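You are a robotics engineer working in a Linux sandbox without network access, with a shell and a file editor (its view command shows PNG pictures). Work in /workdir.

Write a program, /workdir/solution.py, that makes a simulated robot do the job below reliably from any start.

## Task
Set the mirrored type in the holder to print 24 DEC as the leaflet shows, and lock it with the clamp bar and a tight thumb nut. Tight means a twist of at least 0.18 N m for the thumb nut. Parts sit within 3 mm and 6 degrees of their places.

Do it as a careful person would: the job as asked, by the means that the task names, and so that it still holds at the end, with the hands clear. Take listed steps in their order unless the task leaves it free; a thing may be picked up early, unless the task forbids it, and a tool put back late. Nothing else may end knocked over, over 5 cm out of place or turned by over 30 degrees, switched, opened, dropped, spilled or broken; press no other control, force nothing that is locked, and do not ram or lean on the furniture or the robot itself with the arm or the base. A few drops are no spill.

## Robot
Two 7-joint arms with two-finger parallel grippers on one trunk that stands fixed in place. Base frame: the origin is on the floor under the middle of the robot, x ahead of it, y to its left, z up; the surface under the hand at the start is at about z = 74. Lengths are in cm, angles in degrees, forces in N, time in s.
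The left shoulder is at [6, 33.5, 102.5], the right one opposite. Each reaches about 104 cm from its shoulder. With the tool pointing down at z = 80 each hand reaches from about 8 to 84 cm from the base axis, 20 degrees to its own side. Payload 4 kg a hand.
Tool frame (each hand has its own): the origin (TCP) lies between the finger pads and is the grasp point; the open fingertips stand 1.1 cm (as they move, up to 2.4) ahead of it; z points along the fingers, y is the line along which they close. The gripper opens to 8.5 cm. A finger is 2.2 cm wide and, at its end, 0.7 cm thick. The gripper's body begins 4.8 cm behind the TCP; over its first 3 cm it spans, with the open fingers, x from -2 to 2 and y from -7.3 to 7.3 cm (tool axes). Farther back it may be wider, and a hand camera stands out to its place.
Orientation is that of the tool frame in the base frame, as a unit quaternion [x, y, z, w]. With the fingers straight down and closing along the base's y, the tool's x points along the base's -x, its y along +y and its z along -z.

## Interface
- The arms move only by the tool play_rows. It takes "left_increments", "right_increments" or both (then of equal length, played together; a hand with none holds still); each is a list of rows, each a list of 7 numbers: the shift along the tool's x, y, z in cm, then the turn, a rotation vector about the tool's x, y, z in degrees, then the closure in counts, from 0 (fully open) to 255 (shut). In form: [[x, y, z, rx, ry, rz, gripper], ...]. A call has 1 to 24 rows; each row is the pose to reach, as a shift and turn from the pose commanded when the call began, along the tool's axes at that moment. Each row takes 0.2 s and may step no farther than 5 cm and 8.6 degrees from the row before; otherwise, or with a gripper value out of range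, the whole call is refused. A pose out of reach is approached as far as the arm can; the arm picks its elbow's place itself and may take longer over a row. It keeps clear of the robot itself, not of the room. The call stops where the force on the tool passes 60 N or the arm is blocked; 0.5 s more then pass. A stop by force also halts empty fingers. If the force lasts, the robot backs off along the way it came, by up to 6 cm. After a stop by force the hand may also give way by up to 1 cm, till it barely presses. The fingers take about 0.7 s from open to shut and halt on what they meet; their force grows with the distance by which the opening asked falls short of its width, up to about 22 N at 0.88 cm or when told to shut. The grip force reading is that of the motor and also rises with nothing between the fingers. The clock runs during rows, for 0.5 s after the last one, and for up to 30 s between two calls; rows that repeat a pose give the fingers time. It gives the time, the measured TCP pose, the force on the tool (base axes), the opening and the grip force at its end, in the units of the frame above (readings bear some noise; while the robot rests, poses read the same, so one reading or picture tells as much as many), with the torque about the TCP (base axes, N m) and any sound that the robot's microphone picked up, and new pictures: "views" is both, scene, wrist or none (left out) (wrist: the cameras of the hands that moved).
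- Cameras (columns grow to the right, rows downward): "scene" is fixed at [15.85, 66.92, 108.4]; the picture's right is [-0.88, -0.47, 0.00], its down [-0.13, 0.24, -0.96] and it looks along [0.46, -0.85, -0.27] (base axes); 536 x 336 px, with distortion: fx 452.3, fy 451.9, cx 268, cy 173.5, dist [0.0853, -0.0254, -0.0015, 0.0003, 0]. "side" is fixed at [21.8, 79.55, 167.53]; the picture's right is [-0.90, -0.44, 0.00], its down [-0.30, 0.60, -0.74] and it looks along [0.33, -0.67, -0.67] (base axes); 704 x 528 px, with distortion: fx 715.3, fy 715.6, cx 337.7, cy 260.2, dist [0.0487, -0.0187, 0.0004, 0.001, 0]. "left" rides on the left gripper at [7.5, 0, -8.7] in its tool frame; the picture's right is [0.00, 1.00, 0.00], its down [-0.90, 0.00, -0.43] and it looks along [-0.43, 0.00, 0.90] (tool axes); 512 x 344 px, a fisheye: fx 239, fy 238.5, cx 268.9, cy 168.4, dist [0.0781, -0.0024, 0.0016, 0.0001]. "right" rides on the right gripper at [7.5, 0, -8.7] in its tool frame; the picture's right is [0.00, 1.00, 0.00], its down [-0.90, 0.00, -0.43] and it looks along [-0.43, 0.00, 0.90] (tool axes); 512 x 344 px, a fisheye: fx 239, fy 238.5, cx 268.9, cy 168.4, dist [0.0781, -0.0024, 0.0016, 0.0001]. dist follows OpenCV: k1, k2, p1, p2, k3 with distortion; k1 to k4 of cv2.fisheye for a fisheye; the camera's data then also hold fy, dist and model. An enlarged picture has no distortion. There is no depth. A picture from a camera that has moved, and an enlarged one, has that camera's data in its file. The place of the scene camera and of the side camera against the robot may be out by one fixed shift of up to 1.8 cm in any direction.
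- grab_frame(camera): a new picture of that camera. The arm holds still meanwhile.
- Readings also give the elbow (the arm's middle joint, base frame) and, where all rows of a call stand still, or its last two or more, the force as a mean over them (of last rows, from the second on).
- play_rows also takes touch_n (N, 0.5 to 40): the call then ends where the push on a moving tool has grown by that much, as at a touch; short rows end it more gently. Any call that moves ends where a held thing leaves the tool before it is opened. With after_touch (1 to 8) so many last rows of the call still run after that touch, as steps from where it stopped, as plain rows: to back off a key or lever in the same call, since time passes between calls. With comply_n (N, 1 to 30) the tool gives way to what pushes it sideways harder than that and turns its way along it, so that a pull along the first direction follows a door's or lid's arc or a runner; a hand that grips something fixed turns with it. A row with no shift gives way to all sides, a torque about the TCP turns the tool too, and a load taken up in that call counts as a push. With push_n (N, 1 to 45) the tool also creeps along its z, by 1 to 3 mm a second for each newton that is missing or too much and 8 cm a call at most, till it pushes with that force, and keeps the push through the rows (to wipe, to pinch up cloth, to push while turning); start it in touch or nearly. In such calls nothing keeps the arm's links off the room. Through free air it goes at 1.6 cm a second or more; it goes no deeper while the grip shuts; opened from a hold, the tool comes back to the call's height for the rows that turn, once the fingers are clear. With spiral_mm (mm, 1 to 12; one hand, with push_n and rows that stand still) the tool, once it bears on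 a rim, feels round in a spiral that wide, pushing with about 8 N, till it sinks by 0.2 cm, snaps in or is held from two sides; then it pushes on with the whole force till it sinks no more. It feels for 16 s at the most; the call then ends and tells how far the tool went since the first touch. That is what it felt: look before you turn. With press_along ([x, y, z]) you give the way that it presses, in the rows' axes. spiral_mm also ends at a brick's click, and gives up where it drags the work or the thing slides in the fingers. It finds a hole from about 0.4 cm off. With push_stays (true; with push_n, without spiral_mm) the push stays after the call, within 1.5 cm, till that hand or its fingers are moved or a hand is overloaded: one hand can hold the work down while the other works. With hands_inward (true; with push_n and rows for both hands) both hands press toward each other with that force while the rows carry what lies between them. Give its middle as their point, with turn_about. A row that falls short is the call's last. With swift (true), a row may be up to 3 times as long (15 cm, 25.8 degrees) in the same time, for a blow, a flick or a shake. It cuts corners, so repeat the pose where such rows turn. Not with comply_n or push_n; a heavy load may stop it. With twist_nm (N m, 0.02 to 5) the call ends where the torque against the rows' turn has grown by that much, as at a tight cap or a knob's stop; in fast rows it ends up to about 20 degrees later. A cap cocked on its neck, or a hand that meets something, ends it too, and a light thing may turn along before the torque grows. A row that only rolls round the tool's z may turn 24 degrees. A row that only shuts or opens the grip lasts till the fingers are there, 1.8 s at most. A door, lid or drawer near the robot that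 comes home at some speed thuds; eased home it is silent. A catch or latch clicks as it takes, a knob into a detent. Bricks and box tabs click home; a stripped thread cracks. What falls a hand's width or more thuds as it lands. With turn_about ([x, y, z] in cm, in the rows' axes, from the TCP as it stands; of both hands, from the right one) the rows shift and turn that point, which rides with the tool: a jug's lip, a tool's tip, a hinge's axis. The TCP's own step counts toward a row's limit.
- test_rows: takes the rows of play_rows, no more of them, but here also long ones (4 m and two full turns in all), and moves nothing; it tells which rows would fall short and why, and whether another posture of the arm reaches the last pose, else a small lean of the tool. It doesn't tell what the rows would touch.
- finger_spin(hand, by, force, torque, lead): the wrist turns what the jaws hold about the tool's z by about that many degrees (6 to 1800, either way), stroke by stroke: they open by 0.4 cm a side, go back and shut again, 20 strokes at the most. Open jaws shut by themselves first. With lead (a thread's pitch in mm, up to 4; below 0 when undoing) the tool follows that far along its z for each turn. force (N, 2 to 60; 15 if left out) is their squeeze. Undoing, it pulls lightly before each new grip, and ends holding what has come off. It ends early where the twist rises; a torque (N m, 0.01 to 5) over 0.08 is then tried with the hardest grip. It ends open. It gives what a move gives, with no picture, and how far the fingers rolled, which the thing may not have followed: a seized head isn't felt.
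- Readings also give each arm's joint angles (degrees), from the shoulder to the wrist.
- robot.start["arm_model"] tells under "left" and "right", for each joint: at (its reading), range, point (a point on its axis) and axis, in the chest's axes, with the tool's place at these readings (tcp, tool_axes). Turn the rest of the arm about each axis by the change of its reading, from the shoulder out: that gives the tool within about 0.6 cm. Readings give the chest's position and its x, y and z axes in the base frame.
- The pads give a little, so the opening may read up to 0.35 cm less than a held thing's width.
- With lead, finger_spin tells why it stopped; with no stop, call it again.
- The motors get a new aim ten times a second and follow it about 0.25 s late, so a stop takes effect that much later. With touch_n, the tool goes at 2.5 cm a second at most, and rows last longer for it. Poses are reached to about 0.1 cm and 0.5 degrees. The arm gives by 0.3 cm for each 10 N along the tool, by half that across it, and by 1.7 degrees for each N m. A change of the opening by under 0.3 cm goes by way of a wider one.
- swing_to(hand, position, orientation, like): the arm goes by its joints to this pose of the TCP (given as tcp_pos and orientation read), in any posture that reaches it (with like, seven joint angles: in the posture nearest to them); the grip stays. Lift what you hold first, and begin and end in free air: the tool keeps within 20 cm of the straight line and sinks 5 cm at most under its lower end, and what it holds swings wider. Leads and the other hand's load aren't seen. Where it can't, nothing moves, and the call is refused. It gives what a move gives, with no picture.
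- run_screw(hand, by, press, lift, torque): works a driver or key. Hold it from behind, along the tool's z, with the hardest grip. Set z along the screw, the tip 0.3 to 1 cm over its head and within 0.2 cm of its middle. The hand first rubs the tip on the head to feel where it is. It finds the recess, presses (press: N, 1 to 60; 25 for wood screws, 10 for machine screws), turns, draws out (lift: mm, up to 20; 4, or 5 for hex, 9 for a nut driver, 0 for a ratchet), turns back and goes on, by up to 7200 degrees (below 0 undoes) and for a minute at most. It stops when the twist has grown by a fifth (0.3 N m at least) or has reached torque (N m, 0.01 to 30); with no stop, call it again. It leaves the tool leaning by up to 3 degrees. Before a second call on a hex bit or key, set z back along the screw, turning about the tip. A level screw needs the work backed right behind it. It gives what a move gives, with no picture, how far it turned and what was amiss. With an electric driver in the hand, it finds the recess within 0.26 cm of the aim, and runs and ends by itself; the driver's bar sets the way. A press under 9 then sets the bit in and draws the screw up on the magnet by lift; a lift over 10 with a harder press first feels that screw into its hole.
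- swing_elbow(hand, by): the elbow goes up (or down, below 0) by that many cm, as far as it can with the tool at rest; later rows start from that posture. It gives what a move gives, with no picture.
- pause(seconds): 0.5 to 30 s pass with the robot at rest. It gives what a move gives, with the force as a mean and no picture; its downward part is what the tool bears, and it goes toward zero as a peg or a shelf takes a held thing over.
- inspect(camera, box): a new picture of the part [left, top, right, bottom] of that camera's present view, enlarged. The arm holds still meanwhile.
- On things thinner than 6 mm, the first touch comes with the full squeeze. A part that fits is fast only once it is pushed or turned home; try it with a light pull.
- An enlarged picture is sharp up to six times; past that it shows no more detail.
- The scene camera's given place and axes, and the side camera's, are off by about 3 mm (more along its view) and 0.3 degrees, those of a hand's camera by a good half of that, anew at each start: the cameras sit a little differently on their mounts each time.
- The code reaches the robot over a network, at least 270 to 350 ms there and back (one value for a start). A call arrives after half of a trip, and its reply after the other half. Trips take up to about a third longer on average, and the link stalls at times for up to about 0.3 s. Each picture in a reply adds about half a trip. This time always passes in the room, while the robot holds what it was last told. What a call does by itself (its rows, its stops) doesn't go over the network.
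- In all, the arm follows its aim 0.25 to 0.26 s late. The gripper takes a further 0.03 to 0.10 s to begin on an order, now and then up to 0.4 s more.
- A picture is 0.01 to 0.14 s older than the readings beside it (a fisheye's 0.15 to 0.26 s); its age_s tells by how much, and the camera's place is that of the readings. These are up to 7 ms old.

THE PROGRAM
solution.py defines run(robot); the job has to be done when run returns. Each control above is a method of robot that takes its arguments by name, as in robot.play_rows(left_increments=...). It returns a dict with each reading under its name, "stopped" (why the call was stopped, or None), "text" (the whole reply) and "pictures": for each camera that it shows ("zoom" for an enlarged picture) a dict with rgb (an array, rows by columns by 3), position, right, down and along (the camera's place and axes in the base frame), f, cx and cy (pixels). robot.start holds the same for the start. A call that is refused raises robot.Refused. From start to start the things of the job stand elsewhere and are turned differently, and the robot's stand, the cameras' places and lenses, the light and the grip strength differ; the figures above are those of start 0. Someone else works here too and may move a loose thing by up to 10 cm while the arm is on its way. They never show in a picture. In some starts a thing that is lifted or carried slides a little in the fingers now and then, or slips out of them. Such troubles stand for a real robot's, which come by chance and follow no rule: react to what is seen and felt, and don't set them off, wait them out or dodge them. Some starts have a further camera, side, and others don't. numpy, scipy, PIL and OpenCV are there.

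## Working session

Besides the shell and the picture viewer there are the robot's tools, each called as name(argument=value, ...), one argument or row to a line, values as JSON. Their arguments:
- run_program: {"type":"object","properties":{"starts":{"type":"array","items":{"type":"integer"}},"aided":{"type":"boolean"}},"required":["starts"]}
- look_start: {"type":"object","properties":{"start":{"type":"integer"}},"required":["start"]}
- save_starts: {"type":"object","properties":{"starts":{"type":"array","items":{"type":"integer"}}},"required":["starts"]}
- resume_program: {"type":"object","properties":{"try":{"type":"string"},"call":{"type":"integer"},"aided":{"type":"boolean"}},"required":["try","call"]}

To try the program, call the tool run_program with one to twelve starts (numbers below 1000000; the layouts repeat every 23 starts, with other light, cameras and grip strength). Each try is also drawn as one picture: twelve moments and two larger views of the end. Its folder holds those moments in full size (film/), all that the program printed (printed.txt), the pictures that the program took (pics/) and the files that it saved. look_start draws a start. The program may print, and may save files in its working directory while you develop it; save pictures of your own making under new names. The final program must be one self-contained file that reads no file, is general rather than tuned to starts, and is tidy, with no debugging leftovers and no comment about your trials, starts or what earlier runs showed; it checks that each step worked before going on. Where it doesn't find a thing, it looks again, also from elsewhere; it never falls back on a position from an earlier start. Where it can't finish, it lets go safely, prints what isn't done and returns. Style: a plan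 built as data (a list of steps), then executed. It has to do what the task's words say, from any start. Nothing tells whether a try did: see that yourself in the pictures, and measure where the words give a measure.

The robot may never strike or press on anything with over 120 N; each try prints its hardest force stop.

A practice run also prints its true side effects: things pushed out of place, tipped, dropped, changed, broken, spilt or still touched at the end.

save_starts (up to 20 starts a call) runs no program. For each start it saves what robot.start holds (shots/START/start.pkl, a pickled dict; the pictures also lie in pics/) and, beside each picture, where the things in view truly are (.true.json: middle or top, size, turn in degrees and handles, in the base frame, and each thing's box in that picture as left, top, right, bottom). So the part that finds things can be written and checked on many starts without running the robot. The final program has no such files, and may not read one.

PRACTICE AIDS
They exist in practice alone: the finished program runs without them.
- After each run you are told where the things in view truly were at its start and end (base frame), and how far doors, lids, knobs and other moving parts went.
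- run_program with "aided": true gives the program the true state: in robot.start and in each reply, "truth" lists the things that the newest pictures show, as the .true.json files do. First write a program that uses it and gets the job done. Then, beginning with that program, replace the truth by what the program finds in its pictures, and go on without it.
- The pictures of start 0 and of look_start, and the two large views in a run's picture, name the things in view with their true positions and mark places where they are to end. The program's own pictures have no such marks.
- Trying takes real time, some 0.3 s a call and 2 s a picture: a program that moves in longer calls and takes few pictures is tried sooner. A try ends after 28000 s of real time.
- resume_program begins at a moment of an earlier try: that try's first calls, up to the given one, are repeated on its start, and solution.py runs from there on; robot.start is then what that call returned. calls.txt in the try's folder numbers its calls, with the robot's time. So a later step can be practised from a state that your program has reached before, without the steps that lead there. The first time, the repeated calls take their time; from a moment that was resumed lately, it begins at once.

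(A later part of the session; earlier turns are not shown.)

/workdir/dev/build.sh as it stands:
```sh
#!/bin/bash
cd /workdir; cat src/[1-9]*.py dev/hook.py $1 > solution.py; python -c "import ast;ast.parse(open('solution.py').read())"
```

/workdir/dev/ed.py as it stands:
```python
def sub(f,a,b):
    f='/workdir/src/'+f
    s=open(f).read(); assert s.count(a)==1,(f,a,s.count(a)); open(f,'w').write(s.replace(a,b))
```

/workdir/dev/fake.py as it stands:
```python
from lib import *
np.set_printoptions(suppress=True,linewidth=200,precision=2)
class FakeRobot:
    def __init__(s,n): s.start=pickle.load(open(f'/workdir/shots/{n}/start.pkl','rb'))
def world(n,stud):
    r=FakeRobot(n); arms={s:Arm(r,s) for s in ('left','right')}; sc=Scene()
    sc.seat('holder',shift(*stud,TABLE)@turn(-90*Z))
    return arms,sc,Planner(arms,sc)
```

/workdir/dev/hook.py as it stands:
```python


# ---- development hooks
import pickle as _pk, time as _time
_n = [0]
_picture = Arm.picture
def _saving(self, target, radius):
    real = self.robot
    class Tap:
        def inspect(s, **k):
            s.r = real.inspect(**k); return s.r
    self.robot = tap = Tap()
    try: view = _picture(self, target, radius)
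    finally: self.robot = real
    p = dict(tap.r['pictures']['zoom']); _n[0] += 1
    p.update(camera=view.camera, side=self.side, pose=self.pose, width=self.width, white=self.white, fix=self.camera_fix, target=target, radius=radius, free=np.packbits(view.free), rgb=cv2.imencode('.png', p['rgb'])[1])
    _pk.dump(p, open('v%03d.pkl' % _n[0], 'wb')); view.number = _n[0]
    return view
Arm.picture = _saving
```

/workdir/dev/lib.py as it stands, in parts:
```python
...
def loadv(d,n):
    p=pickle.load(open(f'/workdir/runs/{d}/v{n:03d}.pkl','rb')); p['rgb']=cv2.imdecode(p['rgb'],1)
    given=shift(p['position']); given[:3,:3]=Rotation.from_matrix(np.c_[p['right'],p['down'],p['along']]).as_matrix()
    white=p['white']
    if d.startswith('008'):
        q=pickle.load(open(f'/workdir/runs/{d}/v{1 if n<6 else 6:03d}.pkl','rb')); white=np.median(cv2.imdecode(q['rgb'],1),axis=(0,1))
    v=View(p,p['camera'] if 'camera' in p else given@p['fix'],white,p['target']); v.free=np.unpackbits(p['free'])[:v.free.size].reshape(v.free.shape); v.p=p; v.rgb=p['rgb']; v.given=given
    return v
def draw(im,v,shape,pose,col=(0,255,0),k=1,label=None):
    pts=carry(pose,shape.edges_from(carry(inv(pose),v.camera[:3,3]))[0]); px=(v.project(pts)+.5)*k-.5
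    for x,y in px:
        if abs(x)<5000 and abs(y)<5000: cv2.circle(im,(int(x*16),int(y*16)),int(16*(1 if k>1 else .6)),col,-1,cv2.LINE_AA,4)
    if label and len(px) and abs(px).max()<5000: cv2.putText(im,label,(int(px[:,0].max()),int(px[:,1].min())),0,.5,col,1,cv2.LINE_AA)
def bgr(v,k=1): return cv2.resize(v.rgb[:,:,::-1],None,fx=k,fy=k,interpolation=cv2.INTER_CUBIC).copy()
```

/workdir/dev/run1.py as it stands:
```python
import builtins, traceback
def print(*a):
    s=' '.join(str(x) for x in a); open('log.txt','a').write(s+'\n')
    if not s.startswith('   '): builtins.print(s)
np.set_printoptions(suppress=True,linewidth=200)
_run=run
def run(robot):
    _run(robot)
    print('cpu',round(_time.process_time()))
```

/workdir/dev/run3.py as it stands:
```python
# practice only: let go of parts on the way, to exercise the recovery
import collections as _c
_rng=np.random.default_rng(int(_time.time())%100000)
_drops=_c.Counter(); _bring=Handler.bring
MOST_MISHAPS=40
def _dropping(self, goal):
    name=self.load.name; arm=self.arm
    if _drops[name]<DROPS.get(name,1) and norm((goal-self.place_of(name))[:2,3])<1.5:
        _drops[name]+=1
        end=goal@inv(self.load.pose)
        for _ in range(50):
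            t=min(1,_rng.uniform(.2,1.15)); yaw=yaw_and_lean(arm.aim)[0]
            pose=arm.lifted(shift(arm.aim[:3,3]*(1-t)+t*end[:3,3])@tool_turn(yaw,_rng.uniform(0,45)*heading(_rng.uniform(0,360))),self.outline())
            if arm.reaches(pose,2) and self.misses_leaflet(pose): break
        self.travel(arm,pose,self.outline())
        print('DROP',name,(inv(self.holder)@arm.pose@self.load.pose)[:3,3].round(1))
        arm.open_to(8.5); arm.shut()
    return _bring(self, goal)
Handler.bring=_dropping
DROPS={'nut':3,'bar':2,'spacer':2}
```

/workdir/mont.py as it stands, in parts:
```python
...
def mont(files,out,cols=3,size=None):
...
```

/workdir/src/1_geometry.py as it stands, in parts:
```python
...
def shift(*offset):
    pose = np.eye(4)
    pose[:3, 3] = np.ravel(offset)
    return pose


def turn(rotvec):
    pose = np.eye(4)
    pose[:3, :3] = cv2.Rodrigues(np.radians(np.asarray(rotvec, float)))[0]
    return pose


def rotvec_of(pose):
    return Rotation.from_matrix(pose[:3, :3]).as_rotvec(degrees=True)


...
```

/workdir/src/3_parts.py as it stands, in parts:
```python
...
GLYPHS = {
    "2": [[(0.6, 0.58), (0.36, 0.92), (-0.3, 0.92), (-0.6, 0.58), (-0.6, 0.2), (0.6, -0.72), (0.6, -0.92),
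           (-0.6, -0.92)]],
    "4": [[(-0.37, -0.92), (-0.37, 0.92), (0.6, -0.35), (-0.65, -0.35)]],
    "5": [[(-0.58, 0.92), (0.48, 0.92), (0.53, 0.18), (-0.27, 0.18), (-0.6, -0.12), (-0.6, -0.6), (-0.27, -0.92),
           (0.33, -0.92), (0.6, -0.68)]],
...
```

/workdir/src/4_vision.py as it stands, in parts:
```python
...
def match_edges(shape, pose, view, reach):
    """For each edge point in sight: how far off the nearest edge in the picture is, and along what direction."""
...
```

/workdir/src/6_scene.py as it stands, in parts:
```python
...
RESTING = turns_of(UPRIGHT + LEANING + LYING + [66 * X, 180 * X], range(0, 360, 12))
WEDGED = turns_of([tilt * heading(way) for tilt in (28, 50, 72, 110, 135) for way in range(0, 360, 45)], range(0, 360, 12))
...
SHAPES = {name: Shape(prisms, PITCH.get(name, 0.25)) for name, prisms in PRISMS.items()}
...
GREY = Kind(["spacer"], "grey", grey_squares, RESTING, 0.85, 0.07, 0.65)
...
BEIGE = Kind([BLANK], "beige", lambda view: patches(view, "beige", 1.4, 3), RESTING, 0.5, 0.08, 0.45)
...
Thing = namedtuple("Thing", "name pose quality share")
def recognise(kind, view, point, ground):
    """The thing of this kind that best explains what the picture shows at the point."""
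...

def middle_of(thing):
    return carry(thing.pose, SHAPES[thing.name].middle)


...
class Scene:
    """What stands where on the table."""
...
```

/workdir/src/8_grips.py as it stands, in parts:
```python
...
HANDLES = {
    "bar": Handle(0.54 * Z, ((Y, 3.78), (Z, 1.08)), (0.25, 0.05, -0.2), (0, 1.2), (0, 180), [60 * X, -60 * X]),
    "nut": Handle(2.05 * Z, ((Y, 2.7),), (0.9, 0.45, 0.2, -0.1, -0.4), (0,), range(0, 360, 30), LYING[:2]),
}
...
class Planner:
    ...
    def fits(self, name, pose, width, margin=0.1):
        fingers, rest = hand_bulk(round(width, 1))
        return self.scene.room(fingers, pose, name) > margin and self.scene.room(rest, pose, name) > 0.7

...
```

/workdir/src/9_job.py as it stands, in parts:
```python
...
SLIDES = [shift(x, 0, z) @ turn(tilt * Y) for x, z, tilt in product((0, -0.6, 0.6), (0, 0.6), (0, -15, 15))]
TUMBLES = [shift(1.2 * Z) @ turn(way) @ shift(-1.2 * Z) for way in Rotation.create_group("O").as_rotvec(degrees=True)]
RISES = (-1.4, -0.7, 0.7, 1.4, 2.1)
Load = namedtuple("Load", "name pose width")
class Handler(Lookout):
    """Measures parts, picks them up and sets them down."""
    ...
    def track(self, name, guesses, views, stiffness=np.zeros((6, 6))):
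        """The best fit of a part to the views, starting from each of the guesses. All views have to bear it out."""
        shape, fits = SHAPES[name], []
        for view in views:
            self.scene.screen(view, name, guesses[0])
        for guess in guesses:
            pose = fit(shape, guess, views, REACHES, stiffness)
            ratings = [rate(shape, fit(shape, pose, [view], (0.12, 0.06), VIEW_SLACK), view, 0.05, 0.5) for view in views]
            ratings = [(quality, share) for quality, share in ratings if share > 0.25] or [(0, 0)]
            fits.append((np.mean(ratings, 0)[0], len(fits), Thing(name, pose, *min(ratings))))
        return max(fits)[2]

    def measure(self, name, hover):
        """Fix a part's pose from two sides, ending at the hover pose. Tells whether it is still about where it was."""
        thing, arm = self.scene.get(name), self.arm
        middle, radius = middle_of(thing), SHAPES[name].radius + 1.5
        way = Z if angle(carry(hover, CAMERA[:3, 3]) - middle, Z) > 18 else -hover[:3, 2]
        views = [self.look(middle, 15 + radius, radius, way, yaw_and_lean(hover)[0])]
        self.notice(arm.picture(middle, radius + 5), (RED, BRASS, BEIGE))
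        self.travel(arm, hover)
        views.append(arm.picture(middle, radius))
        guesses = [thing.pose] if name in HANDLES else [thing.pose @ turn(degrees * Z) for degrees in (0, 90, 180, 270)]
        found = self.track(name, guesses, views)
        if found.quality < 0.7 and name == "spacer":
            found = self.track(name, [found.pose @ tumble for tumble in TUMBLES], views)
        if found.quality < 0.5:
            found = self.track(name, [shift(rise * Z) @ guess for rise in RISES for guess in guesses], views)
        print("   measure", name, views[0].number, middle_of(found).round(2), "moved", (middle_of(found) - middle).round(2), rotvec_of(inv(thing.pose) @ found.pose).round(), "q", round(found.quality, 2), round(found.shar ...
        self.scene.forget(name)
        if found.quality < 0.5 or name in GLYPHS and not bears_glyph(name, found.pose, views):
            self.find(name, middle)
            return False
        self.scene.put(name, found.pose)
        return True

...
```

```bash
cd /workdir/dev; python - <<'EOF'
from ed import sub
f='9_job.py'
sub(f,"""        guesses = [thing.pose] if name in HANDLES else [thing.pose @ turn(degrees * Z) for degrees in (0, 90, 180, 270)]
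        found = self.track(name, guesses, views)
        if found.quality < 0.7 and name == "spacer":
            found = self.track(name, [found.pose @ tumble for tumble in TUMBLES], views)
        if found.quality < 0.5:
            found = self.track(name, [shift(rise * Z) @ guess for rise in RISES for guess in guesses], views)
""","""        guesses = [thing.pose @ alike for alike in lookalikes(name)]
        found = self.track(name, guesses, views)
        if found.quality < 0.5:
            found = self.track(name, [shift(rise * Z) @ guess for rise in RISES for guess in guesses], views)
""")
sub(f,"""TUMBLES = [shift(1.2 * Z) @ turn(way) @ shift(-1.2 * Z) for way in Rotation.create_group("O").as_rotvec(degrees=True)]
""","")
sub(f,"""            fits.append((np.mean(ratings, 0)[0], len(fits), Thing(name, pose, *min(ratings))))
""","""            evidence = sum(len(match_edges(shape, pose, view, 0.1).miss) for view in views) ** 0.5
            fits.append((evidence * np.mean(ratings, 0)[0], len(fits), Thing(name, pose, *min(ratings))))
""")
f='6_scene.py'
sub(f,"""def middle_of(thing):""","""def lookalikes(name):
    \"\"\"The turns after which a part may look much the same: a block's on its base, the spacer's onto any side.\"\"\"
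    group = "O" if name == "spacer" else "C4" if name in GLYPHS else "C1"
    return [shift(1.2 * Z) @ turn(way) @ shift(-1.2 * Z) for way in Rotation.create_group(group).as_rotvec(degrees=True)]


def middle_of(thing):""")
EOF
cat > t21.py <<'EOF'
from fake import *
import re,os
h=Handler.__new__(Handler); h.scene=Scene()
print([rotvec_of(a) for a in lookalikes('2')], lookalikes('bar'))
for d in sorted(os.listdir('../runs')):
  if d<'016' or not os.path.exists(f'../runs/{d}/log.txt'): continue
  for l in open(f'../runs/{d}/log.txt'):
    m=re.match(r' +measure spacer (\d+) .* q ([\d.]+)',l)
    if not m or d=='020_start30' and 60<int(m[1])<80: continue
    n=int(m[1]); 
    k=n+1
    while True:
        v=loadv(d,k); k+=1
        if v.p['radius']==loadv(d,n).p['radius']: break
    views=[loadv(d,n),v]
    t=recognise(GREY,views[0],views[0].target,74)
    L=lookalikes('spacer')
    fs=[h.track('spacer',[t.pose@L[k]@tb for tb in L],views) for k in (0,5)]
    print(d,n,m[2],fs[0].pose[2,:3].round(1),[(round(float(f.quality),2),round(float(norm(rotvec_of(inv(f.pose)@fs[0].pose))))) for f in fs])
EOF
python t21.py
```

```text
[array([0., 0., 0.]), array([ 0.,  0., 90.]), array([  0.,   0., 180.]), array([ -0.,  -0., -90.])] [array([[1., 0., 0., 0.],
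       [0., 1., 0., 0.],
       [0., 0., 1., 0.],
       [0., 0., 0., 1.]])]
016_start0 56 0.71 [0.2 0.1 1. ] [(0.74, 0), (0.74, 0)]
016_start11 50 0.83 [-0.  0.  1.] [(0.82, 0), (0.82, 0)]
016_start11 60 0.71 [0. 0. 1.] [(0.76, 0), (0.76, 0)]
016_start4 51 0.59 [ 0.3 -0.   0.9] [(0.67, 0), (0.67, 0)]
017_start0 59 0.79 [0.2 0.1 1. ] [(0.79, 0), (0.79, 0)]
017_start3 56 0.85 [ 0. -0.  1.] [(0.85, 0), (0.85, 0)]
017_start4 54 0.66 [0.3 0.  0.9] [(0.66, 0), (0.66, 0)]
017_start5 54 0.88 [0. 0. 1.] [(0.88, 0), (0.88, 0)]
018_start4 146 0.89 [0.3 0.  0.9] [(0.89, 0), (0.89, 0)]
018_start4 153 0.81 [1. 0. 0.] [(0.8, 0), (0.8, 0)]
018_start4 157 0.82 [ 1.  0. -0.] [(0.82, 0), (0.82, 0)]
018_start4 161 0.75 [-0. -0.  1.] [(0.75, 0), (0.75, 0)]
018_start4 168 0.8 [-1. -0. -0.] [(0.8, 0), (0.8, 0)]
018_start4 172 0.85 [-0.  0.  1.] [(0.85, 0), (0.85, 0)]
018_start9 137 0.82 [0. 0. 1.] [(0.82, 0), (0.82, 0)]
019_start10 68 0.91 [ 1.  0. -0.] [(0.9, 0), (0.9, 0)]
019_start10 71 0.87 [ 1. -0. -0.] [(0.87, 0), (0.87, 0)]
019_start10 75 0.92 [0. 0. 1.] [(0.92, 0), (0.92, 0)]
019_start7 63 0.75 [0. 0. 1.] [(0.75, 0), (0.75, 0)]
020_start24 53 0.14 [-1.  -0.2  0.1] [(0.14, 0), (0.14, 0)]
020_start24 58 0.71 [0. 0. 1.] [(0.71, 0), (0.71, 0)]
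020_start25 55 0.85 [0.  0.2 1. ] [(0.85, 0), (0.85, 0)]
020_start27 53 0.68 [0.3 0.  0.9] [(0.68, 0), (0.68, 0)]
020_start27 60 0.73 [0. 0. 1.] [(0.73, 0), (0.73, 0)]
020_start29 58 0.82 [ 0. -0.  1.] [(0.82, 0), (0.82, 0)]
020_start29 62 0.7 [-0.  0.  1.] [(0.7, 0), (0.7, 0)]
020_start30 56 0.6 [-0.  0.  1.] [(0.78, 0), (0.78, 0)]
020_start30 60 0.58 [-1.   0.1  0. ] [(0.73, 0), (0.73, 0)]
020_start30 82 0.77 [-1.  0. -0.] [(0.77, 0), (0.77, 0)]
020_start30 86 0.79 [-0. -0.  1.] [(0.79, 0), (0.79, 0)]
020_start31 52 0.83 [-0.  0.  1.] [(0.83, 0), (0.83, 0)]
020_start32 51 0.83 [-0.  0.  1.] [(0.83, 0), (0.83, 0)]
020_start34 52 0.86 [-0.  0.  1.] [(0.86, 0), (0.86, 0)]
```

```bash
cd /workdir; sed -i "s/DROPS.get(name,1)/DROPS.get(name,0)/; s/^DROPS=.*/DROPS={'nut':3,'bar':2,'spacer':1}/" dev/run3.py; dev/build.sh "dev/run1.py dev/run3.py"
```

```text
(no output)
```

run_program(
  starts=[23,26,28,33],
)

```text
start 23: the program ran to its end; ended at 534 s after 218 calls; force stops 0; side effects: none; picture: runs/023_start23/film.png
truly, at the start (base frame, cm): letter c block middle [68.1, 12.4, 75.5], turned -170.0 degrees; letter d block middle [47.1, 17.6, 75.5], turned -71.0 degrees; letter e block middle [50.8, 2.2, 75.5], turned 38.0 degrees; figure two block middle [61.5, -13.7, 76.1], turned 80.0 degrees; blank spacer middle [51.7, -11.6, 75.5], turned -132.0 degrees; figure four block middle [42.3, -14.7, 75.5], turned 86.0 degrees; clamp bar middle [74.0, -17.4, 74.5], turned 96.0 degrees; thumb nut middle [74.5, 5.9, 75.3], turned 170.0 degrees; letter a block middle [55.3, 21.5, 76.1], turned -88.0 degrees; letter n block middle [55.3, 33.5, 76.1], turned -87.0 degrees; figure five block middle [55.3, -16.5, 76.1], turned -87.0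 degrees; figure six block middle [61.9, -25.5, 76.1], turned -85.0 degrees
truly, at the end (base frame, cm): letter c block middle [68.1, 12.4, 75.5], turned -170.0 degrees; letter d block middle [47.1, 17.6, 75.5], turned -71.0 degrees; letter e block middle [50.8, 2.2, 75.5], turned 38.0 degrees; figure two block middle [59.5, -0.7, 77.4], turned 169.0 degrees; blank spacer middle [51.7, -11.6, 75.5], turned -132.0 degrees; figure four block middle [42.3, -14.7, 75.5], turned 86.0 degrees; clamp bar middle [74.0, -17.4, 74.5], turned 96.0 degrees; thumb nut middle [74.5, 5.9, 75.3], turned 170.0 degrees; figure five block middle [55.3, -16.5, 76.1], turned -87.0 degrees; letter a block middle [55.3, 21.5, 76.1], turned -88.0 degrees; figure six block middle [61.9, -25.5, 76.1], turned -85.0 degrees; leaflet middle [88.5, -2.2, 87.3], turned -90.0 degrees; letter n block middle [55.3, 33.5, 76.1], turned -87.0 degrees
Could not set the 2 in the holder: 2 slipped out of the fingers.
Could not set the 2 in the holder: 2 had no room for the fingers.
Could not set the 2 in the holder: 2 had no room for the fingers.
Could not set the 2 in the holder: 2 had no room for the fingers.
Could not set the 2 in the holder: 2 had no room for the fingers.
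Could not set the 2 in the holder: 2 had no room for the fingers.
Could not set the 2 in the holder: 2 had no room for the fingers.
Not done: set the 2 in the holder; set the 4 in the holder; set the spacer in the holder; set the D in the holder; set the E in the holder; set the C in the holder; lay on the clamp bar; tighten the thumb nut; take the left hand clear; take the right hand clear.
cpu 175

start 26: the program ran to its end; ended at 2260 s after 954 calls; force stops 0; side effects: none; picture: runs/023_start26/film.png
truly, at the start (base frame, cm): letter c block middle [78.0, 20.7, 75.5], turned 145.0 degrees; letter d block middle [71.4, 31.5, 75.9], turned -95.0 degrees; letter e block middle [43.1, 9.7, 75.5], turned 77.0 degrees; figure two block middle [54.3, -3.7, 75.5], turned -124.0 degrees; blank spacer middle [53.3, 2.5, 75.2], turned -165.0 degrees; figure four block middle [53.4, 11.4, 75.5], turned -103.0 degrees; clamp bar middle [76.4, 9.6, 74.5], turned -60.0 degrees; thumb nut middle [61.5, -7.4, 75.3], turned 168.0 degrees; figure five block middle [60.3, -16.5, 76.1], turned -87.0 degrees; figure six block middle [66.9, -25.5, 76.1], turned -85.0 degrees; letter n block middle [60.3, 33.5, 76.1], turned -87.0 degrees; letter a block middle [60.3, 21.5, 76.1], turned -88.0 degrees
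truly, at the end (base frame, cm): letter c block middle [78.0, 20.7, 75.5], turned 145.0 degrees; letter d block middle [71.4, 31.5, 75.9], turned -95.0 degrees; letter e block middle [43.1, 9.7, 75.5], turned 77.0 degrees; figure two block middle [63.8, -3.1, 77.1], turned -90.0 degrees; blank spacer middle [46.9, 0.2, 75.3], turned 34.0 degrees; figure four block middle [63.8, -0.9, 77.1], turned -90.0 degrees; clamp bar middle [76.4, 9.6, 74.5], turned -60.0 degrees; thumb nut middle [61.5, -7.4, 75.3], turned 168.0 degrees; figure five block middle [60.3, -16.5, 76.1], turned -87.0 degrees; letter a block middle [60.3, 21.5, 76.1], turned -88.0 degrees; letter n block middle [60.3, 33.5, 76.1], turned -87.0 degrees; figure six block middle [66.9, -25.5, 76.1], turned -85.0 degrees
DROP spacer [ 1.1 -7.9  7. ]
Could not set the spacer in the holder: spacer slipped out of the fingers.
Could not set the spacer in the holder: no grip on spacer suits its place.
Could not set the spacer in the holder: no grip on spacer suits its place.
Could not set the spacer in the holder: no grip on spacer suits its place.
Could not set the spacer in the holder: no grip on spacer suits its place.
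Could not set the spacer in the holder: no grip on spacer suits its place.
Could not set the spacer in the holder: no grip on spacer suits its place.
Not done: set the spacer in the holder; set the D in the holder; set the E in the holder; set the C in the holder; lay on the clamp bar; tighten the thumb nut; take the left hand clear; take the right hand clear.
cpu 688

start 28: the program ran to its end; ended at 2612 s after 1166 calls; force stops 0; side effects: none; picture: runs/023_start28/film.png
truly, at the start (base frame, cm): letter c block middle [71.5, 8.7, 75.5], turned 147.0 degrees; letter d block middle [79.3, 16.4, 75.5], turned 168.0 degrees; letter e block middle [44.7, 0.0, 75.5], turned 140.0 degrees; figure two block middle [46.4, -30.9, 75.5], turned 94.0 degrees; blank spacer middle [50.6, 6.0, 75.2], turned -160.0 degrees; figure four block middle [73.4, -7.4, 75.5], turned -73.0 degrees; clamp bar middle [78.1, 3.9, 74.5], turned 102.0 degrees; thumb nut middle [57.3, -38.8, 75.3], turned 15.0 degrees; letter a block middle [60.3, 16.5, 76.1], turned -88.0 degrees; letter n block middle [60.3, 28.5, 76.1], turned -87.0 degrees; figure five block middle [60.3, -21.5, 76.1], turned -87.0 degrees; figure six block middle [66.9, -30.5, 76.1], turned -85.0 degrees
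truly, at the end (base frame, cm): letter c block middle [63.8, 2.9, 77.1], turned -90.0 degrees; letter d block middle [63.8, -1.5, 77.1], turned -90.0 degrees; letter e block middle [63.8, 0.7, 77.1], turned -90.0 degrees; figure two block middle [63.8, -8.1, 77.1], turned -90.0 degrees; blank spacer middle [63.8, -3.7, 76.8], turned -90.0 degrees; figure four block middle [63.8, -5.9, 77.1], turned -90.0 degrees; clamp bar middle [56.6, -2.7, 74.5], turned 92.0 degrees; thumb nut middle [57.3, -38.8, 75.3], turned 15.0 degrees; letter a block middle [60.3, 16.5, 76.1], turned -88.0 degrees; letter n block middle [60.3, 28.5, 76.1], turned -87.0 degrees; figure five block middle [60.3, -21.5, 76.1], turned -87.0 degrees; figure six block middle [66.9, -30.5, 76.1], turned -85.0 degrees; leaflet middle [94.3, -8.4, 87.3], turned -93.0 degrees
cer suits its place.
Could not set the spacer in the holder: no grip on spacer suits its place.
Could not set the spacer in the holder: no grip on spacer suits its place.
Could not set the spacer in the holder: no grip on spacer suits its place.
Could not set the spacer in the holder: spacer did not go into its place.
Could not set the spacer in the holder: no grip on spacer suits its place.
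DROP bar [ 0.7 -7.6  6.6]
Could not lay on the clamp bar: bar slipped out of the fingers.
Could not lay on the clamp bar: 49.60473585575825 is not a number from -40 to 40.
Traceback (most recent call last):
  File "solution.py", line 1625, in run
    step.action(setter, step.subject)
    ~~~~~~~~~~~^^^^^^^^^^^^^^^^^^^^^^
  File "solution.py", line 1524, in set_bar
    self.fetch(name, [entry])
    ~~~~~~~~~~^^^^^^^^^^^^^^^
  File "solution.py", line 1333, in fetch
    move = self.approach(name, places)
  File "solution.py", line 1298, in approach
    if self.measure(name, hover):
       ~~~~~~~~~~~~^^^^^^^^^^^^^
  File "solution.py", line 1256, in measure
    views = [self.look(middle, 15 + radius, radius, way, yaw_and_lean(hover)[0])]
             ~~~~~~~~~^^^^^^^^^^^^^^^^^^^^^^^^^^^^^^^^^^^^^^^^^^^^^^^^^^^^^^^^^^
  File "solution.py", line 938, in look
    self.travel(arm, pose)
    ~~~~~~~~~~~^^^^^^^^^^^
  File "solution.py", line 911, in travel
    arm.raise_elbow()
    ~~~~~~~~~~~~~~~^^
  File "solution.py", line 686, in raise_elbow
    self.read(self.robot.swing_elbow(hand=self.side, by=float(sag)))
              ~~~~~~~~~~~~~~~~~~~~~~^^^^^^^^^^^^^^^^^^^^^^^^^^^^^^^
Refused: 49.60473585575825 is not a number from -40 to 40

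Could not lay on the clamp bar: the left arm stopped on its way: the pose is out of reach.
Could not lay on the clamp bar: the left arm stopped on its way: the pose is out of reach.
Could not lay on the clamp bar: the left arm stopped on its way: the pose is out of reach.
Could not lay on the clamp bar: the left arm stopped on its way: the pose is out of reach.
Could not lay on the clamp bar: the left arm stopped on its way: the pose is out of reach.
Could not lay on the clamp bar: the left arm stopped on its way: the pose is out of reach.
Not done: lay on the clamp bar; tighten the thumb nut; take the left hand clear; take the right hand clear.
cpu 697

start 33: the program ran to its end; ended at 1909 s after 886 calls; force stops 0; side effects: none; picture: runs/023_start33/film.png
truly, at the start (base frame, cm): letter c block middle [69.7, 29.1, 75.5], turned -83.0 degrees; letter d block middle [73.4, 15.9, 75.5], turned 122.0 degrees; letter e block middle [77.8, 36.7, 75.5], turned -71.0 degrees; figure two block middle [67.8, -28.6, 75.5], turned 168.0 degrees; blank spacer middle [50.5, -18.4, 75.8], turned -8.0 degrees; figure four block middle [45.2, -1.4, 75.5], turned -36.0 degrees; clamp bar middle [70.9, 3.7, 74.5], turned -35.0 degrees; thumb nut middle [67.1, -14.5, 75.3], turned 134.0 degrees; letter a block middle [55.3, 21.5, 76.1], turned -88.0 degrees; letter n block middle [55.3, 33.5, 76.1], turned -87.0 degrees; figure five block middle [55.3, -16.5, 76.1], turned -87.0 degrees; figure six block middle [61.9, -25.5, 76.1], turned -85.0 degrees; leaflet middle [89.6, -3.2, 87.3], turned -92.0 degrees
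truly, at the end (base frame, cm): letter c block middle [69.7, 29.1, 75.5], turned -83.0 degrees; letter d block middle [73.4, 15.9, 75.5], turned 122.0 degrees; letter e block middle [77.8, 36.7, 75.5], turned -71.0 degrees; figure two block middle [58.8, -3.1, 77.1], turned -90.0 degrees; blank spacer middle [58.3, -2.5, 79.8], turned -6.0 degrees; figure four block middle [58.8, -0.9, 77.1], turned -90.0 degrees; clamp bar middle [70.9, 3.7, 74.5], turned -35.0 degrees; thumb nut middle [67.1, -14.5, 75.3], turned 134.0 degrees; figure five block middle [55.3, -16.5, 76.1], turned -87.0 degrees; figure six block middle [61.9, -25.5, 76.1], turned -85.0 degrees; letter n block middle [55.3, 33.5, 76.1], turned -87.0 degrees; letter a block middle [55.3, 21.5, 76.1], turned -88.0 degrees; leaflet middle [89.6, -3.2, 87.3], turned -92.0 degrees
DROP spacer [ 4.3 -3.1  6.7]
Could not set the spacer in the holder: spacer slipped out of the fingers.
Could not set the spacer in the holder: spacer is not to be seen.
Could not set the 2 in the holder: 2 is not to be seen.
Could not set the 2 in the holder: 2 is not to be seen.
Could not set the 2 in the holder: 2 is not to be seen.
Could not set the 2 in the holder: 2 is not to be seen.
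Could not set the 2 in the holder: 2 is not to be seen.
Could not set the 2 in the holder: 2 is not to be seen.
Not done: set the 2 in the holder; set the 4 in the holder; set the spacer in the holder; set the D in the holder; set the E in the holder; set the C in the holder; lay on the clamp bar; tighten the thumb nut; take the left hand clear; take the right hand clear.
cpu 544
```

```bash
cd /workdir; grep -v -e glyph -e settle runs/023_start23/log.txt | cut -c1-190 | sed -n '/measure 2/,$p' | head -70
```

```text
   measure 2 46 [ 61.51 -13.7   76.12] moved [0.08 0.45 0.59] [-1.  3.  1.] q 0.87 1.0
   pick 2 right final tool [0.   0.   3.69] lean 0 cost 0 open 4.4 yaw 80 [  60.   54. -120.]
   shut 2.37 arm error [-0.03 -0.01 -0.  ] [-0.16 -0.16 -0.08]
Could not set the 2 in the holder: 2 slipped out of the fingers.
   seen 50 unread block [59.3 -0.9 77.6] 0.5 1.0
   seen 51 spacer [58.  -6.8 75.3] 0.52 1.0
   seen 52 spacer [61.9 -6.7 75.6] 0.52 1.0
   seen 54 unread block [59.3 -0.9 77.6] 0.5 1.0
   seen 55 spacer [58.  -6.8 75.3] 0.52 1.0
   seen 56 spacer [62.  -6.7 75.6] 0.54 1.0
   seen 57 unread block [59.6 -0.6 77.8] 0.48 1.0
   drag 2 [-6.6 -2.4  0. ] None [-0.09  0.09 -1.04] [-0.3 -0.6  0.4]
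Could not set the 2 in the holder: 2 had no room for the fingers.
   seen 59 unread block [59.3 -0.8 77.6] 0.5 1.0
   seen 61 unread block [59.3 -0.8 77.6] 0.51 1.0
   seen 62 spacer [58.7 -5.4 75.9] 0.54 1.0
   seen 63 unread block [59.6 -0.6 77.8] 0.46 1.0
   drag 2 [-6.6 -2.4  0. ] None [ 0.04  0.05 -0.91] [-0.8 -0.4  0.7]
Could not set the 2 in the holder: 2 had no room for the fingers.
   seen 65 unread block [59.3 -0.8 77.6] 0.56 1.0
   seen 67 unread block [59.3 -0.8 77.7] 0.56 1.0
   seen 68 spacer [58.3 -6.  75.6] 0.57 1.0
   seen 69 unread block [59.5 -0.6 77.8] 0.48 1.0
   drag 2 [-6.6 -2.4  0. ] None [-0.03  0.15 -0.91] [-0.4 -0.4  0.2]
Could not set the 2 in the holder: 2 had no room for the fingers.
   seen 71 unread block [59.3 -0.8 77.6] 0.55 1.0
   seen 73 unread block [59.3 -0.8 77.6] 0.54 1.0
   seen 74 spacer [58.3 -6.  75.6] 0.58 1.0
   seen 75 unread block [59.5 -0.6 77.8] 0.45 1.0
   seen 75 unread block [59.1 -1.3 77. ] 0.41 1.0
   seen 77 unread block [59.3 -0.8 77.6] 0.66 1.0
   seen 78 unread block [59.6 -0.6 77.8] 0.46 1.0
   drag 2 [-6.6 -2.4  0. ] None [ 0.05  0.13 -0.99] [ 0.   0.3 -0.1]
Could not set the 2 in the holder: 2 had no room for the fingers.
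   seen 80 unread block [59.3 -0.8 77.6] 0.51 1.0
   seen 81 spacer [58.3 -6.  75.6] 0.57 1.0
   seen 83 unread block [59.3 -0.8 77.6] 0.55 1.0
   seen 84 unread block [59.6 -0.6 77.8] 0.45 1.0
   drag 2 [-6.6 -2.4  0. ] None [-0.    0.15 -1.03] [-1.8 -0.5  0.3]
Could not set the 2 in the holder: 2 had no room for the fingers.
   seen 86 unread block [59.3 -0.8 77.6] 0.55 1.0
   seen 87 spacer [58.3 -6.  75.6] 0.59 1.0
   seen 89 unread block [59.3 -0.8 77.6] 0.56 1.0
   seen 90 spacer [58.3 -6.  75.6] 0.58 1.0
   seen 91 spacer [61.5 -6.2 75.3] 0.45 1.0
   seen 92 unread block [59.8 -0.1 78.8] 0.42 1.0
   seen 92 unread block [59.1 -1.3 77. ] 0.4 1.0
   seen 94 unread block [59.3 -0.8 77.6] 0.65 1.0
   seen 95 unread block [59.6 -0.6 77.8] 0.46 1.0
   drag 2 [-6.6 -2.4  0. ] None [ 0.01  0.08 -0.97] [ 0.6  0.  -0.1]
Could not set the 2 in the holder: 2 had no room for the fingers.
Not done: set the 2 in the holder; set the 4 in the holder; set the spacer in the holder; set the D in the holder; set the E in the holder; set the C in the holder; lay on the clamp bar; tig
cpu 175
```

View /workdir/runs/023_start23/film.png

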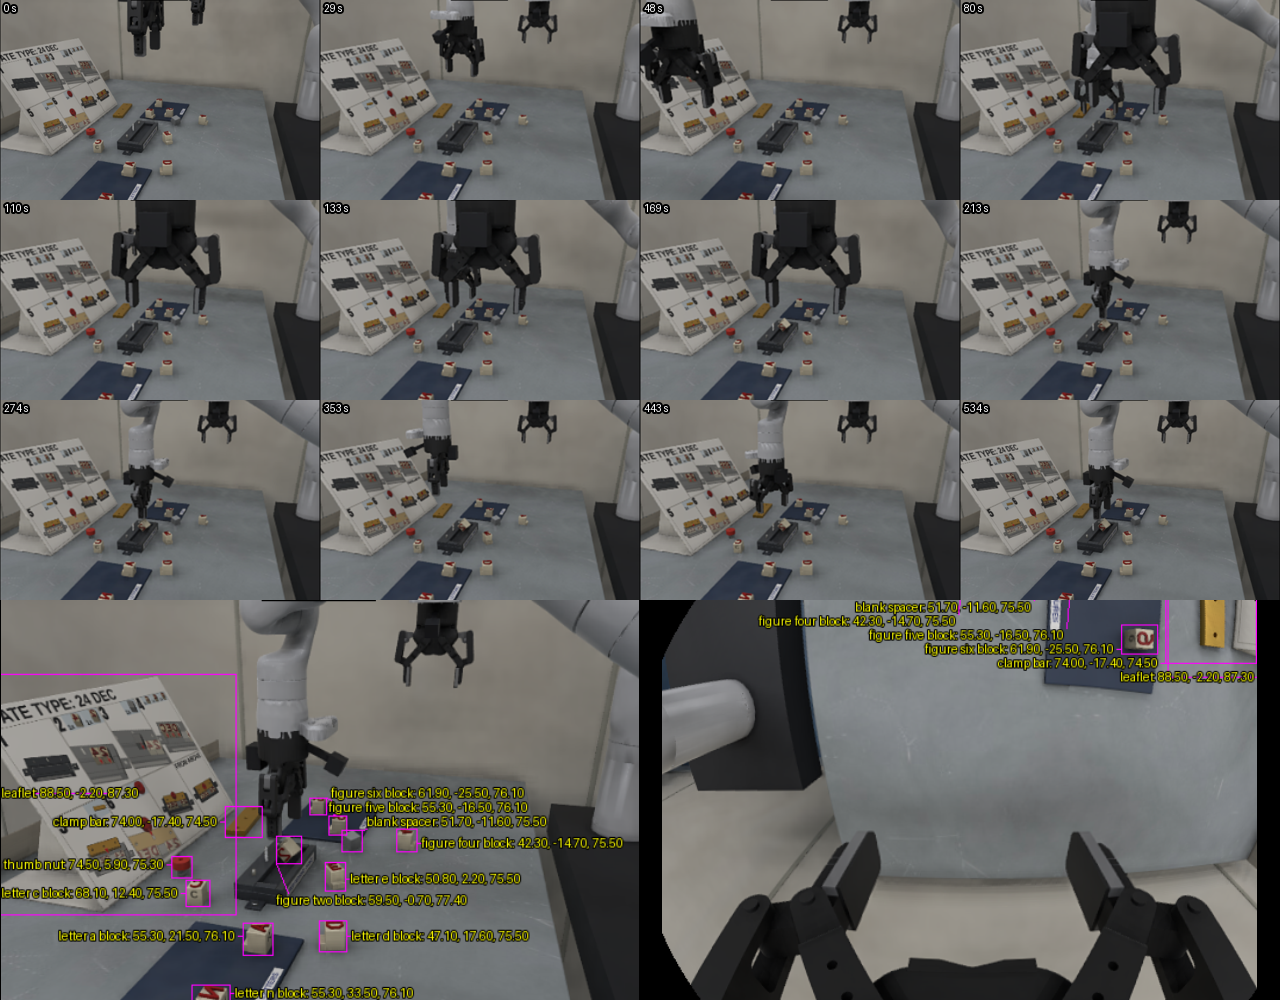

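```bash
cd /workdir/dev; cat > t22.py <<'EOF'
from fake import *
d='023_start23'
ims=[]
for n in (50,57,59,77,78,92):
    v=loadv(d,n); im=bgr(v,1)
    for kind in (BEIGE,):
        cl=kind.clues(v)
        if not cl: continue
        p=min(cl,key=lambda c:norm(c-v.target))
        for tn,col in ((RESTING,(0,255,0)),(WEDGED,(0,0,255))):
            t=recognise(kind._replace(turns=tn),v,p,75.6)
            print(n,t.name,middle_of(t),t.pose[:3,2],round(t.quality,2))
            draw(im,v,SHAPES[t.name],t.pose,col)
    ims+= [bgr(v,1),im]
mont(ims,'../tmp/a.png',4,400)
EOF
python t22.py
```

```text
50 unread block [59.22 -0.86 76.7 ] [0.2  0.98 0.01] 0.59
50 unread block [58.88 -1.06 77.54] [-0.49  0.07  0.87] 0.57
57 unread block [59.27 -1.97 76.7 ] [-0.15 -0.99 -0.01] 0.35
57 unread block [59.59 -0.69 77.81] [ 0.16  0.93 -0.32] 0.42
59 unread block [59.25 -0.8  76.7 ] [-0.2  -0.98 -0.  ] 0.58
59 unread block [59.   -0.46 77.54] [-0.49  0.07  0.87] 0.54
77 unread block [59.74 -0.94 76.7 ] [ 0.2   0.98 -0.02] 0.6
77 unread block [58.75 -0.52 77.68] [-0.29  0.33  0.9 ] 0.57
78 unread block [59.12 -1.45 77.  ] [-0.04  0.02 -1.  ] 0.39
78 unread block [58.73 -1.96 77.23] [ 0.05  0.72 -0.69] 0.55
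92 unread block [59.14 -1.29 77.01] [-0.07  0.01 -1.  ] 0.4
92 unread block [59.19 -0.34 77.68] [-0.26  0.34  0.9 ] 0.44
```

View /workdir/tmp/a.png

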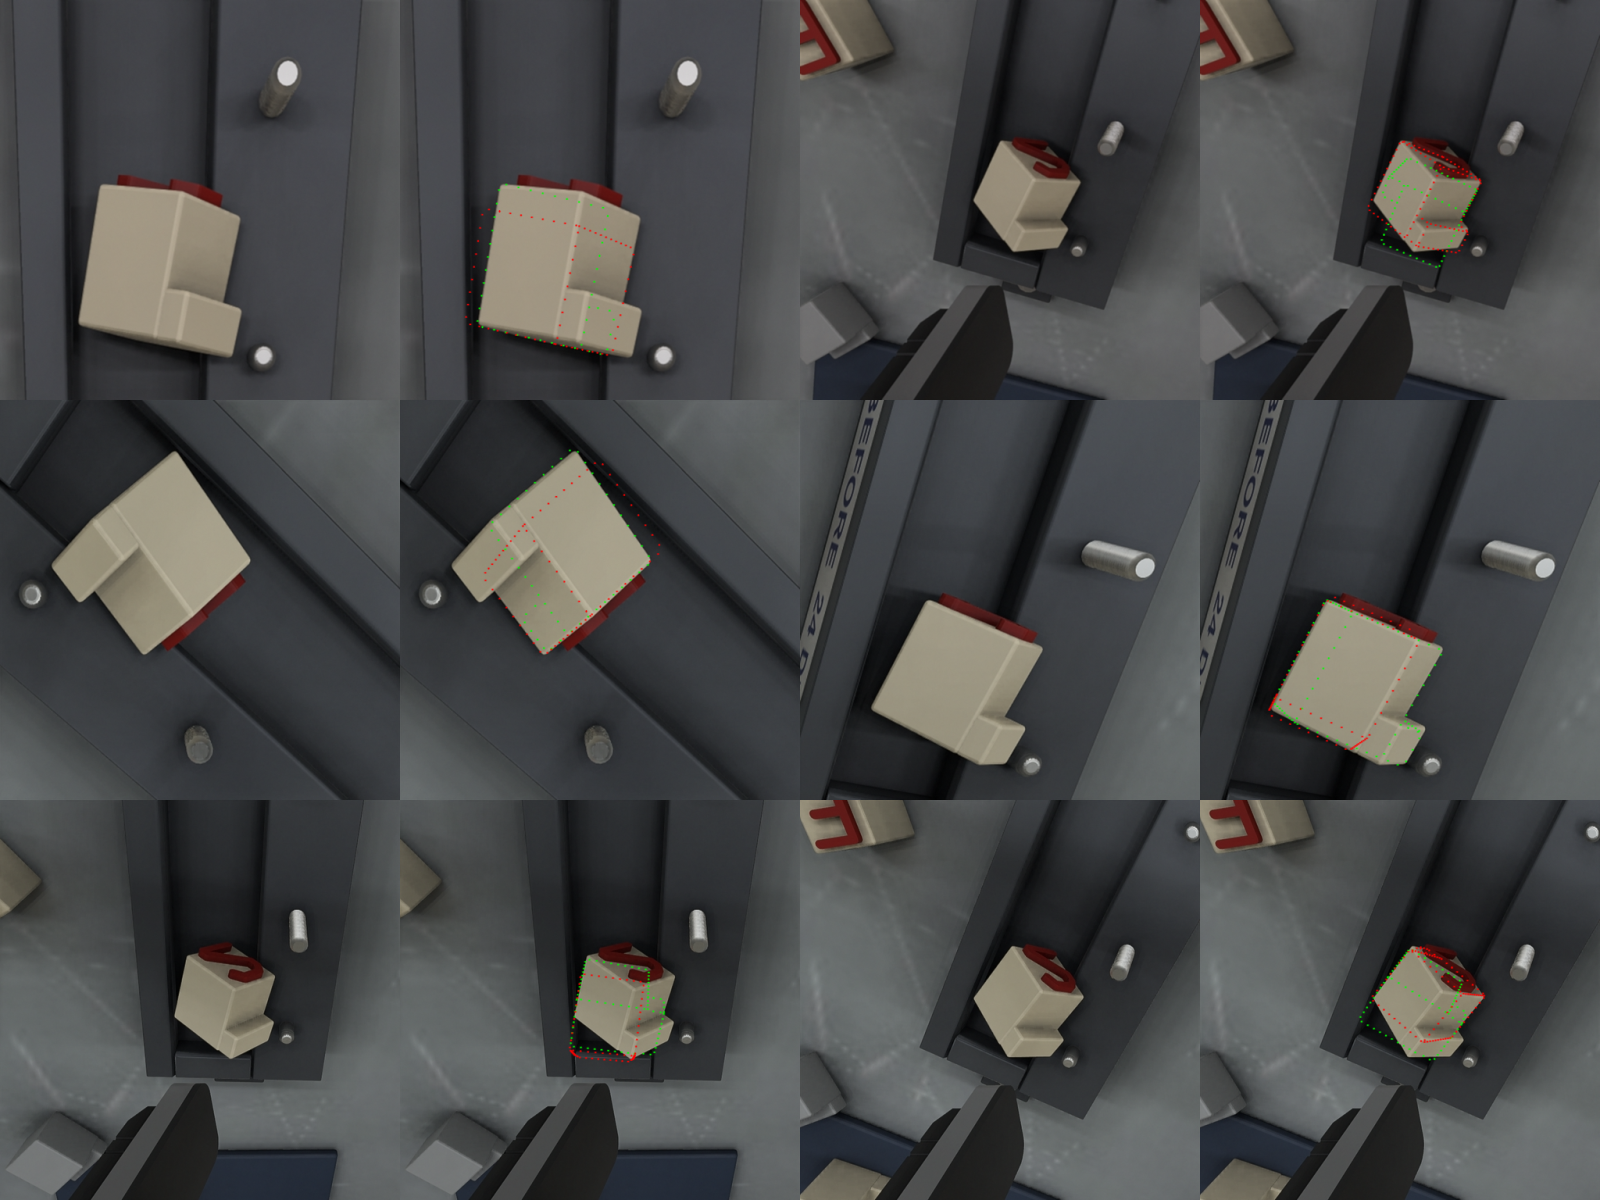

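```bash
cd /workdir; grep -v -e glyph -e settle runs/023_start26/log.txt | cut -c1-170 | sed -n '/DROP spacer/,$p' | grep -v -e feed -e firm/ | head -60
```

```text
DROP spacer [ 1.1 -7.9  7. ]
Could not set the spacer in the holder: spacer slipped out of the fingers.
   seat 2 55 [ 0.05  0.07 -0.06] [-0.  -0.   0.1] miss 0.07 q 0.9 0.55
   seat 4 55 [ 0.03 -0.   -0.05] [0.  0.3 0. ] miss 0.05 q 0.91 1.0
   seen 58 spacer [54.7 10.8 75.1] 0.83 0.78
   measure spacer 59 [55.15 10.41 75.13] moved [ 0.41 -0.43  0.03] [-71. -69.  69.] q 0.84 1.0
   pick spacer right stage tool [ 0.   -0.6  -0.82] lean 165 cost 0 open 4.2 yaw -6 [ 60.  45. 113.]
   shut 2.21 arm error [ 0.   -0.15 -0.07] [-0.05  0.15 -0.02]
   in hand 62 [-0.04  0.    0.01] [0.  2.1 0. ] q 0.83 0.97 w 2.21
   measure spacer 63 [47.05 -0.02 75.27] moved [0.01 0.01 0.02] [-4. -0. -0.] q 0.81 1.0
   measure spacer 66 [47.07 -0.02 75.21] moved [ 0.02  0.01 -0.06] [-1.  1.  0.] q 0.87 1.0
   pick spacer right stage tool [ 0.   -2.22  0.8 ] lean 105 cost 0 open 4.2 yaw -66 [55. 49. 63.]
   shut 2.21 arm error [ 0.01  0.06 -0.14] [0.29 0.   0.23]
   in hand 69 [-0.01  0.   -0.01] [ 0. -0. -0.] q 0.77 0.96 w 2.21
   measure spacer 70 [46.96  0.17 75.25] moved [-0.03  0.09 -0.04] [-4.  0.  0.] q 0.82 1.0
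   measure spacer 73 [46.97  0.19 75.26] moved [0.01 0.02 0.01] [-1.  0.  0.] q 0.88 1.0
   pick spacer right stage tool [ 0.   -2.22  0.8 ] lean 105 cost 0 open 4.2 yaw -65 [55. 50. 63.]
   shut 2.21 arm error [-0.    0.18  0.01] [ 0.11  0.15 -0.05]
   in hand 76 [ 0.   -0.    0.01] [ 0.  -0.1 -0. ] q 0.76 0.96 w 2.21
   measure spacer 77 [46.96  0.33 75.28] moved [-0.06  0.17 -0.03] [-4. -0.  0.] q 0.82 1.0
   measure spacer 80 [46.98  0.33 75.19] moved [ 0.02  0.   -0.09] [-1.  0. -0.] q 0.88 1.0
   pick spacer right stage tool [ 0.   -2.22  0.8 ] lean 105 cost 0 open 4.2 yaw -65 [55. 50. 63.]
   shut 2.19 arm error [0.07 0.   0.07] [-0.21 -0.07  0.  ]
   in hand 83 [-0.02 -0.   -0.01] [ 0.  0. -0.] q 0.77 0.95 w 2.19
   measure spacer 84 [47.    0.16 75.29] moved [-0.02  0.11  0.02] [-5. -1. -0.] q 0.75 1.0
   measure spacer 87 [47.02  0.15 75.18] moved [ 0.02 -0.01 -0.11] [-1.  2.  0.] q 0.86 1.0
   pick spacer right stage tool [ 0.   -2.22  0.8 ] lean 105 cost 0 open 4.2 yaw -65 [55. 50. 63.]
   shut 2.2 arm error [ 0.04 -0.08 -0.04] [-0.03 -0.01  0.21]
   in hand 90 [-0.02 -0.   -0.01] [ 0. -0. -0.] q 0.76 0.95 w 2.2
Could not set the spacer in the holder: no grip on spacer suits its place.
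   seen 92 spacer [47.   0.1 75.3] 0.88 1.0
   seat 2 93 [ 0.04  0.09 -0.05] [ 0.1 -0.1  0.1] miss 0.09 q 0.89 0.55
   seat 4 93 [ 0.03  0.02 -0.05] [0.  0.3 0. ] miss 0.06 q 0.9 1.0
   measure spacer 95 [47.02  0.08 75.17] moved [ 0.02 -0.04 -0.16] [-1.  0.  0.] q 0.89 1.0
   pick spacer right stage tool [ 0.   -2.22  0.8 ] lean 105 cost 0 open 4.2 yaw -64 [55. 50. 64.]
   shut 2.23 arm error [-0.01 -0.03 -0.01] [ 0.17 -0.07  0.11]
   in hand 98 [-0.11 -0.   -0.05] [ 0.  -0.8 -0. ] q 0.81 0.96 w 2.23
   measure spacer 99 [46.86  0.21 75.27] moved [-0.08  0.2  -0.06] [-5. -1.  0.] q 0.81 1.0
   measure spacer 102 [46.9   0.22 75.28] moved [0.03 0.01 0.  ] [-0.  1.  0.] q 0.86 1.0
   pick spacer right stage tool [ 0.   -2.22  0.8 ] lean 105 cost 0 open 4.2 yaw -65 [55. 50. 64.]
   shut 2.2 arm error [-0.04 -0.05  0.02] [0.19 0.11 0.27]
   in hand 105 [ 0.01 -0.    0.01] [ 0.  -0.1 -0. ] q 0.72 0.95 w 2.2
   measure spacer 106 [46.94  0.16 75.3 ] moved [-0.04  0.13  0.01] [-5. -1. -0.] q 0.81 1.0
   measure spacer 109 [46.96  0.15 75.2 ] moved [ 0.02 -0.01 -0.1 ] [-1.  1.  0.] q 0.89 1.0
   pick spacer right stage tool [ 0.   -2.22  0.8 ] lean 105 cost 0 open 4.2 yaw -63 [55. 49. 65.]
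   shut 2.17 arm error [-0.14 -0.15 -0.01] [0.11 0.14 0.09]
   in hand 112 [-0.02 -0.   -0.01] [ 0. -0. -0.] q 0.73 0.95 w 2.17
   measure spacer 113 [46.89  0.19 75.29] moved [-0.09  0.24  0.03] [-5. -1.  0.] q 0.81 1.0
   measure spacer 116 [46.91  0.18 75.22] moved [ 0.02 -0.02 -0.06] [-0.  2.  0.] q 0.87 1.0
   pick spacer right stage tool [ 0.   -2.22  0.8 ] lean 105 cost 0 open 4.2 yaw -63 [55. 49. 65.]
   shut 2.2 arm error [ 0.07 -0.11 -0.13] [0.09 0.02 0.2 ]
   in hand 119 [-0.05  0.   -0.04] [ 0.  -1.1 -0. ] q 0.81 0.94 w 2.2
   measure spacer 120 [46.83  0.21 75.3 ] moved [-0.14  0.17 -0.01] [-5.  2.  0.] q 0.74 1.0
   measure spacer 123 [46.92  0.25 75.22] moved [ 0.09  0.04 -0.08] [-1. -3. -0.] q 0.89 1.0
   pick spacer right stage tool [ 0.   -2.22  0.8 ] lean 105 cost 0 open 4.2 yaw -61 [55. 49. 67.]
   shut 2.2 arm error [ 0.06 -0.03 -0.09] [-0.05 -0.26 -0.09]
   in hand 126 [-0.01 -0.   -0.  ] [ 0.  -0.1 -0. ] q 0.79 0.95 w 2.2
Could not set the spacer in the holder: no grip on spacer suits its place.
   seen 128 spacer [46.9  0.2 75.3] 0.88 1.0
   seat 2 129 [ 0.01  0.1  -0.01] [0.1 0.  0.2] miss 0.1 q 0.89 0.55
```

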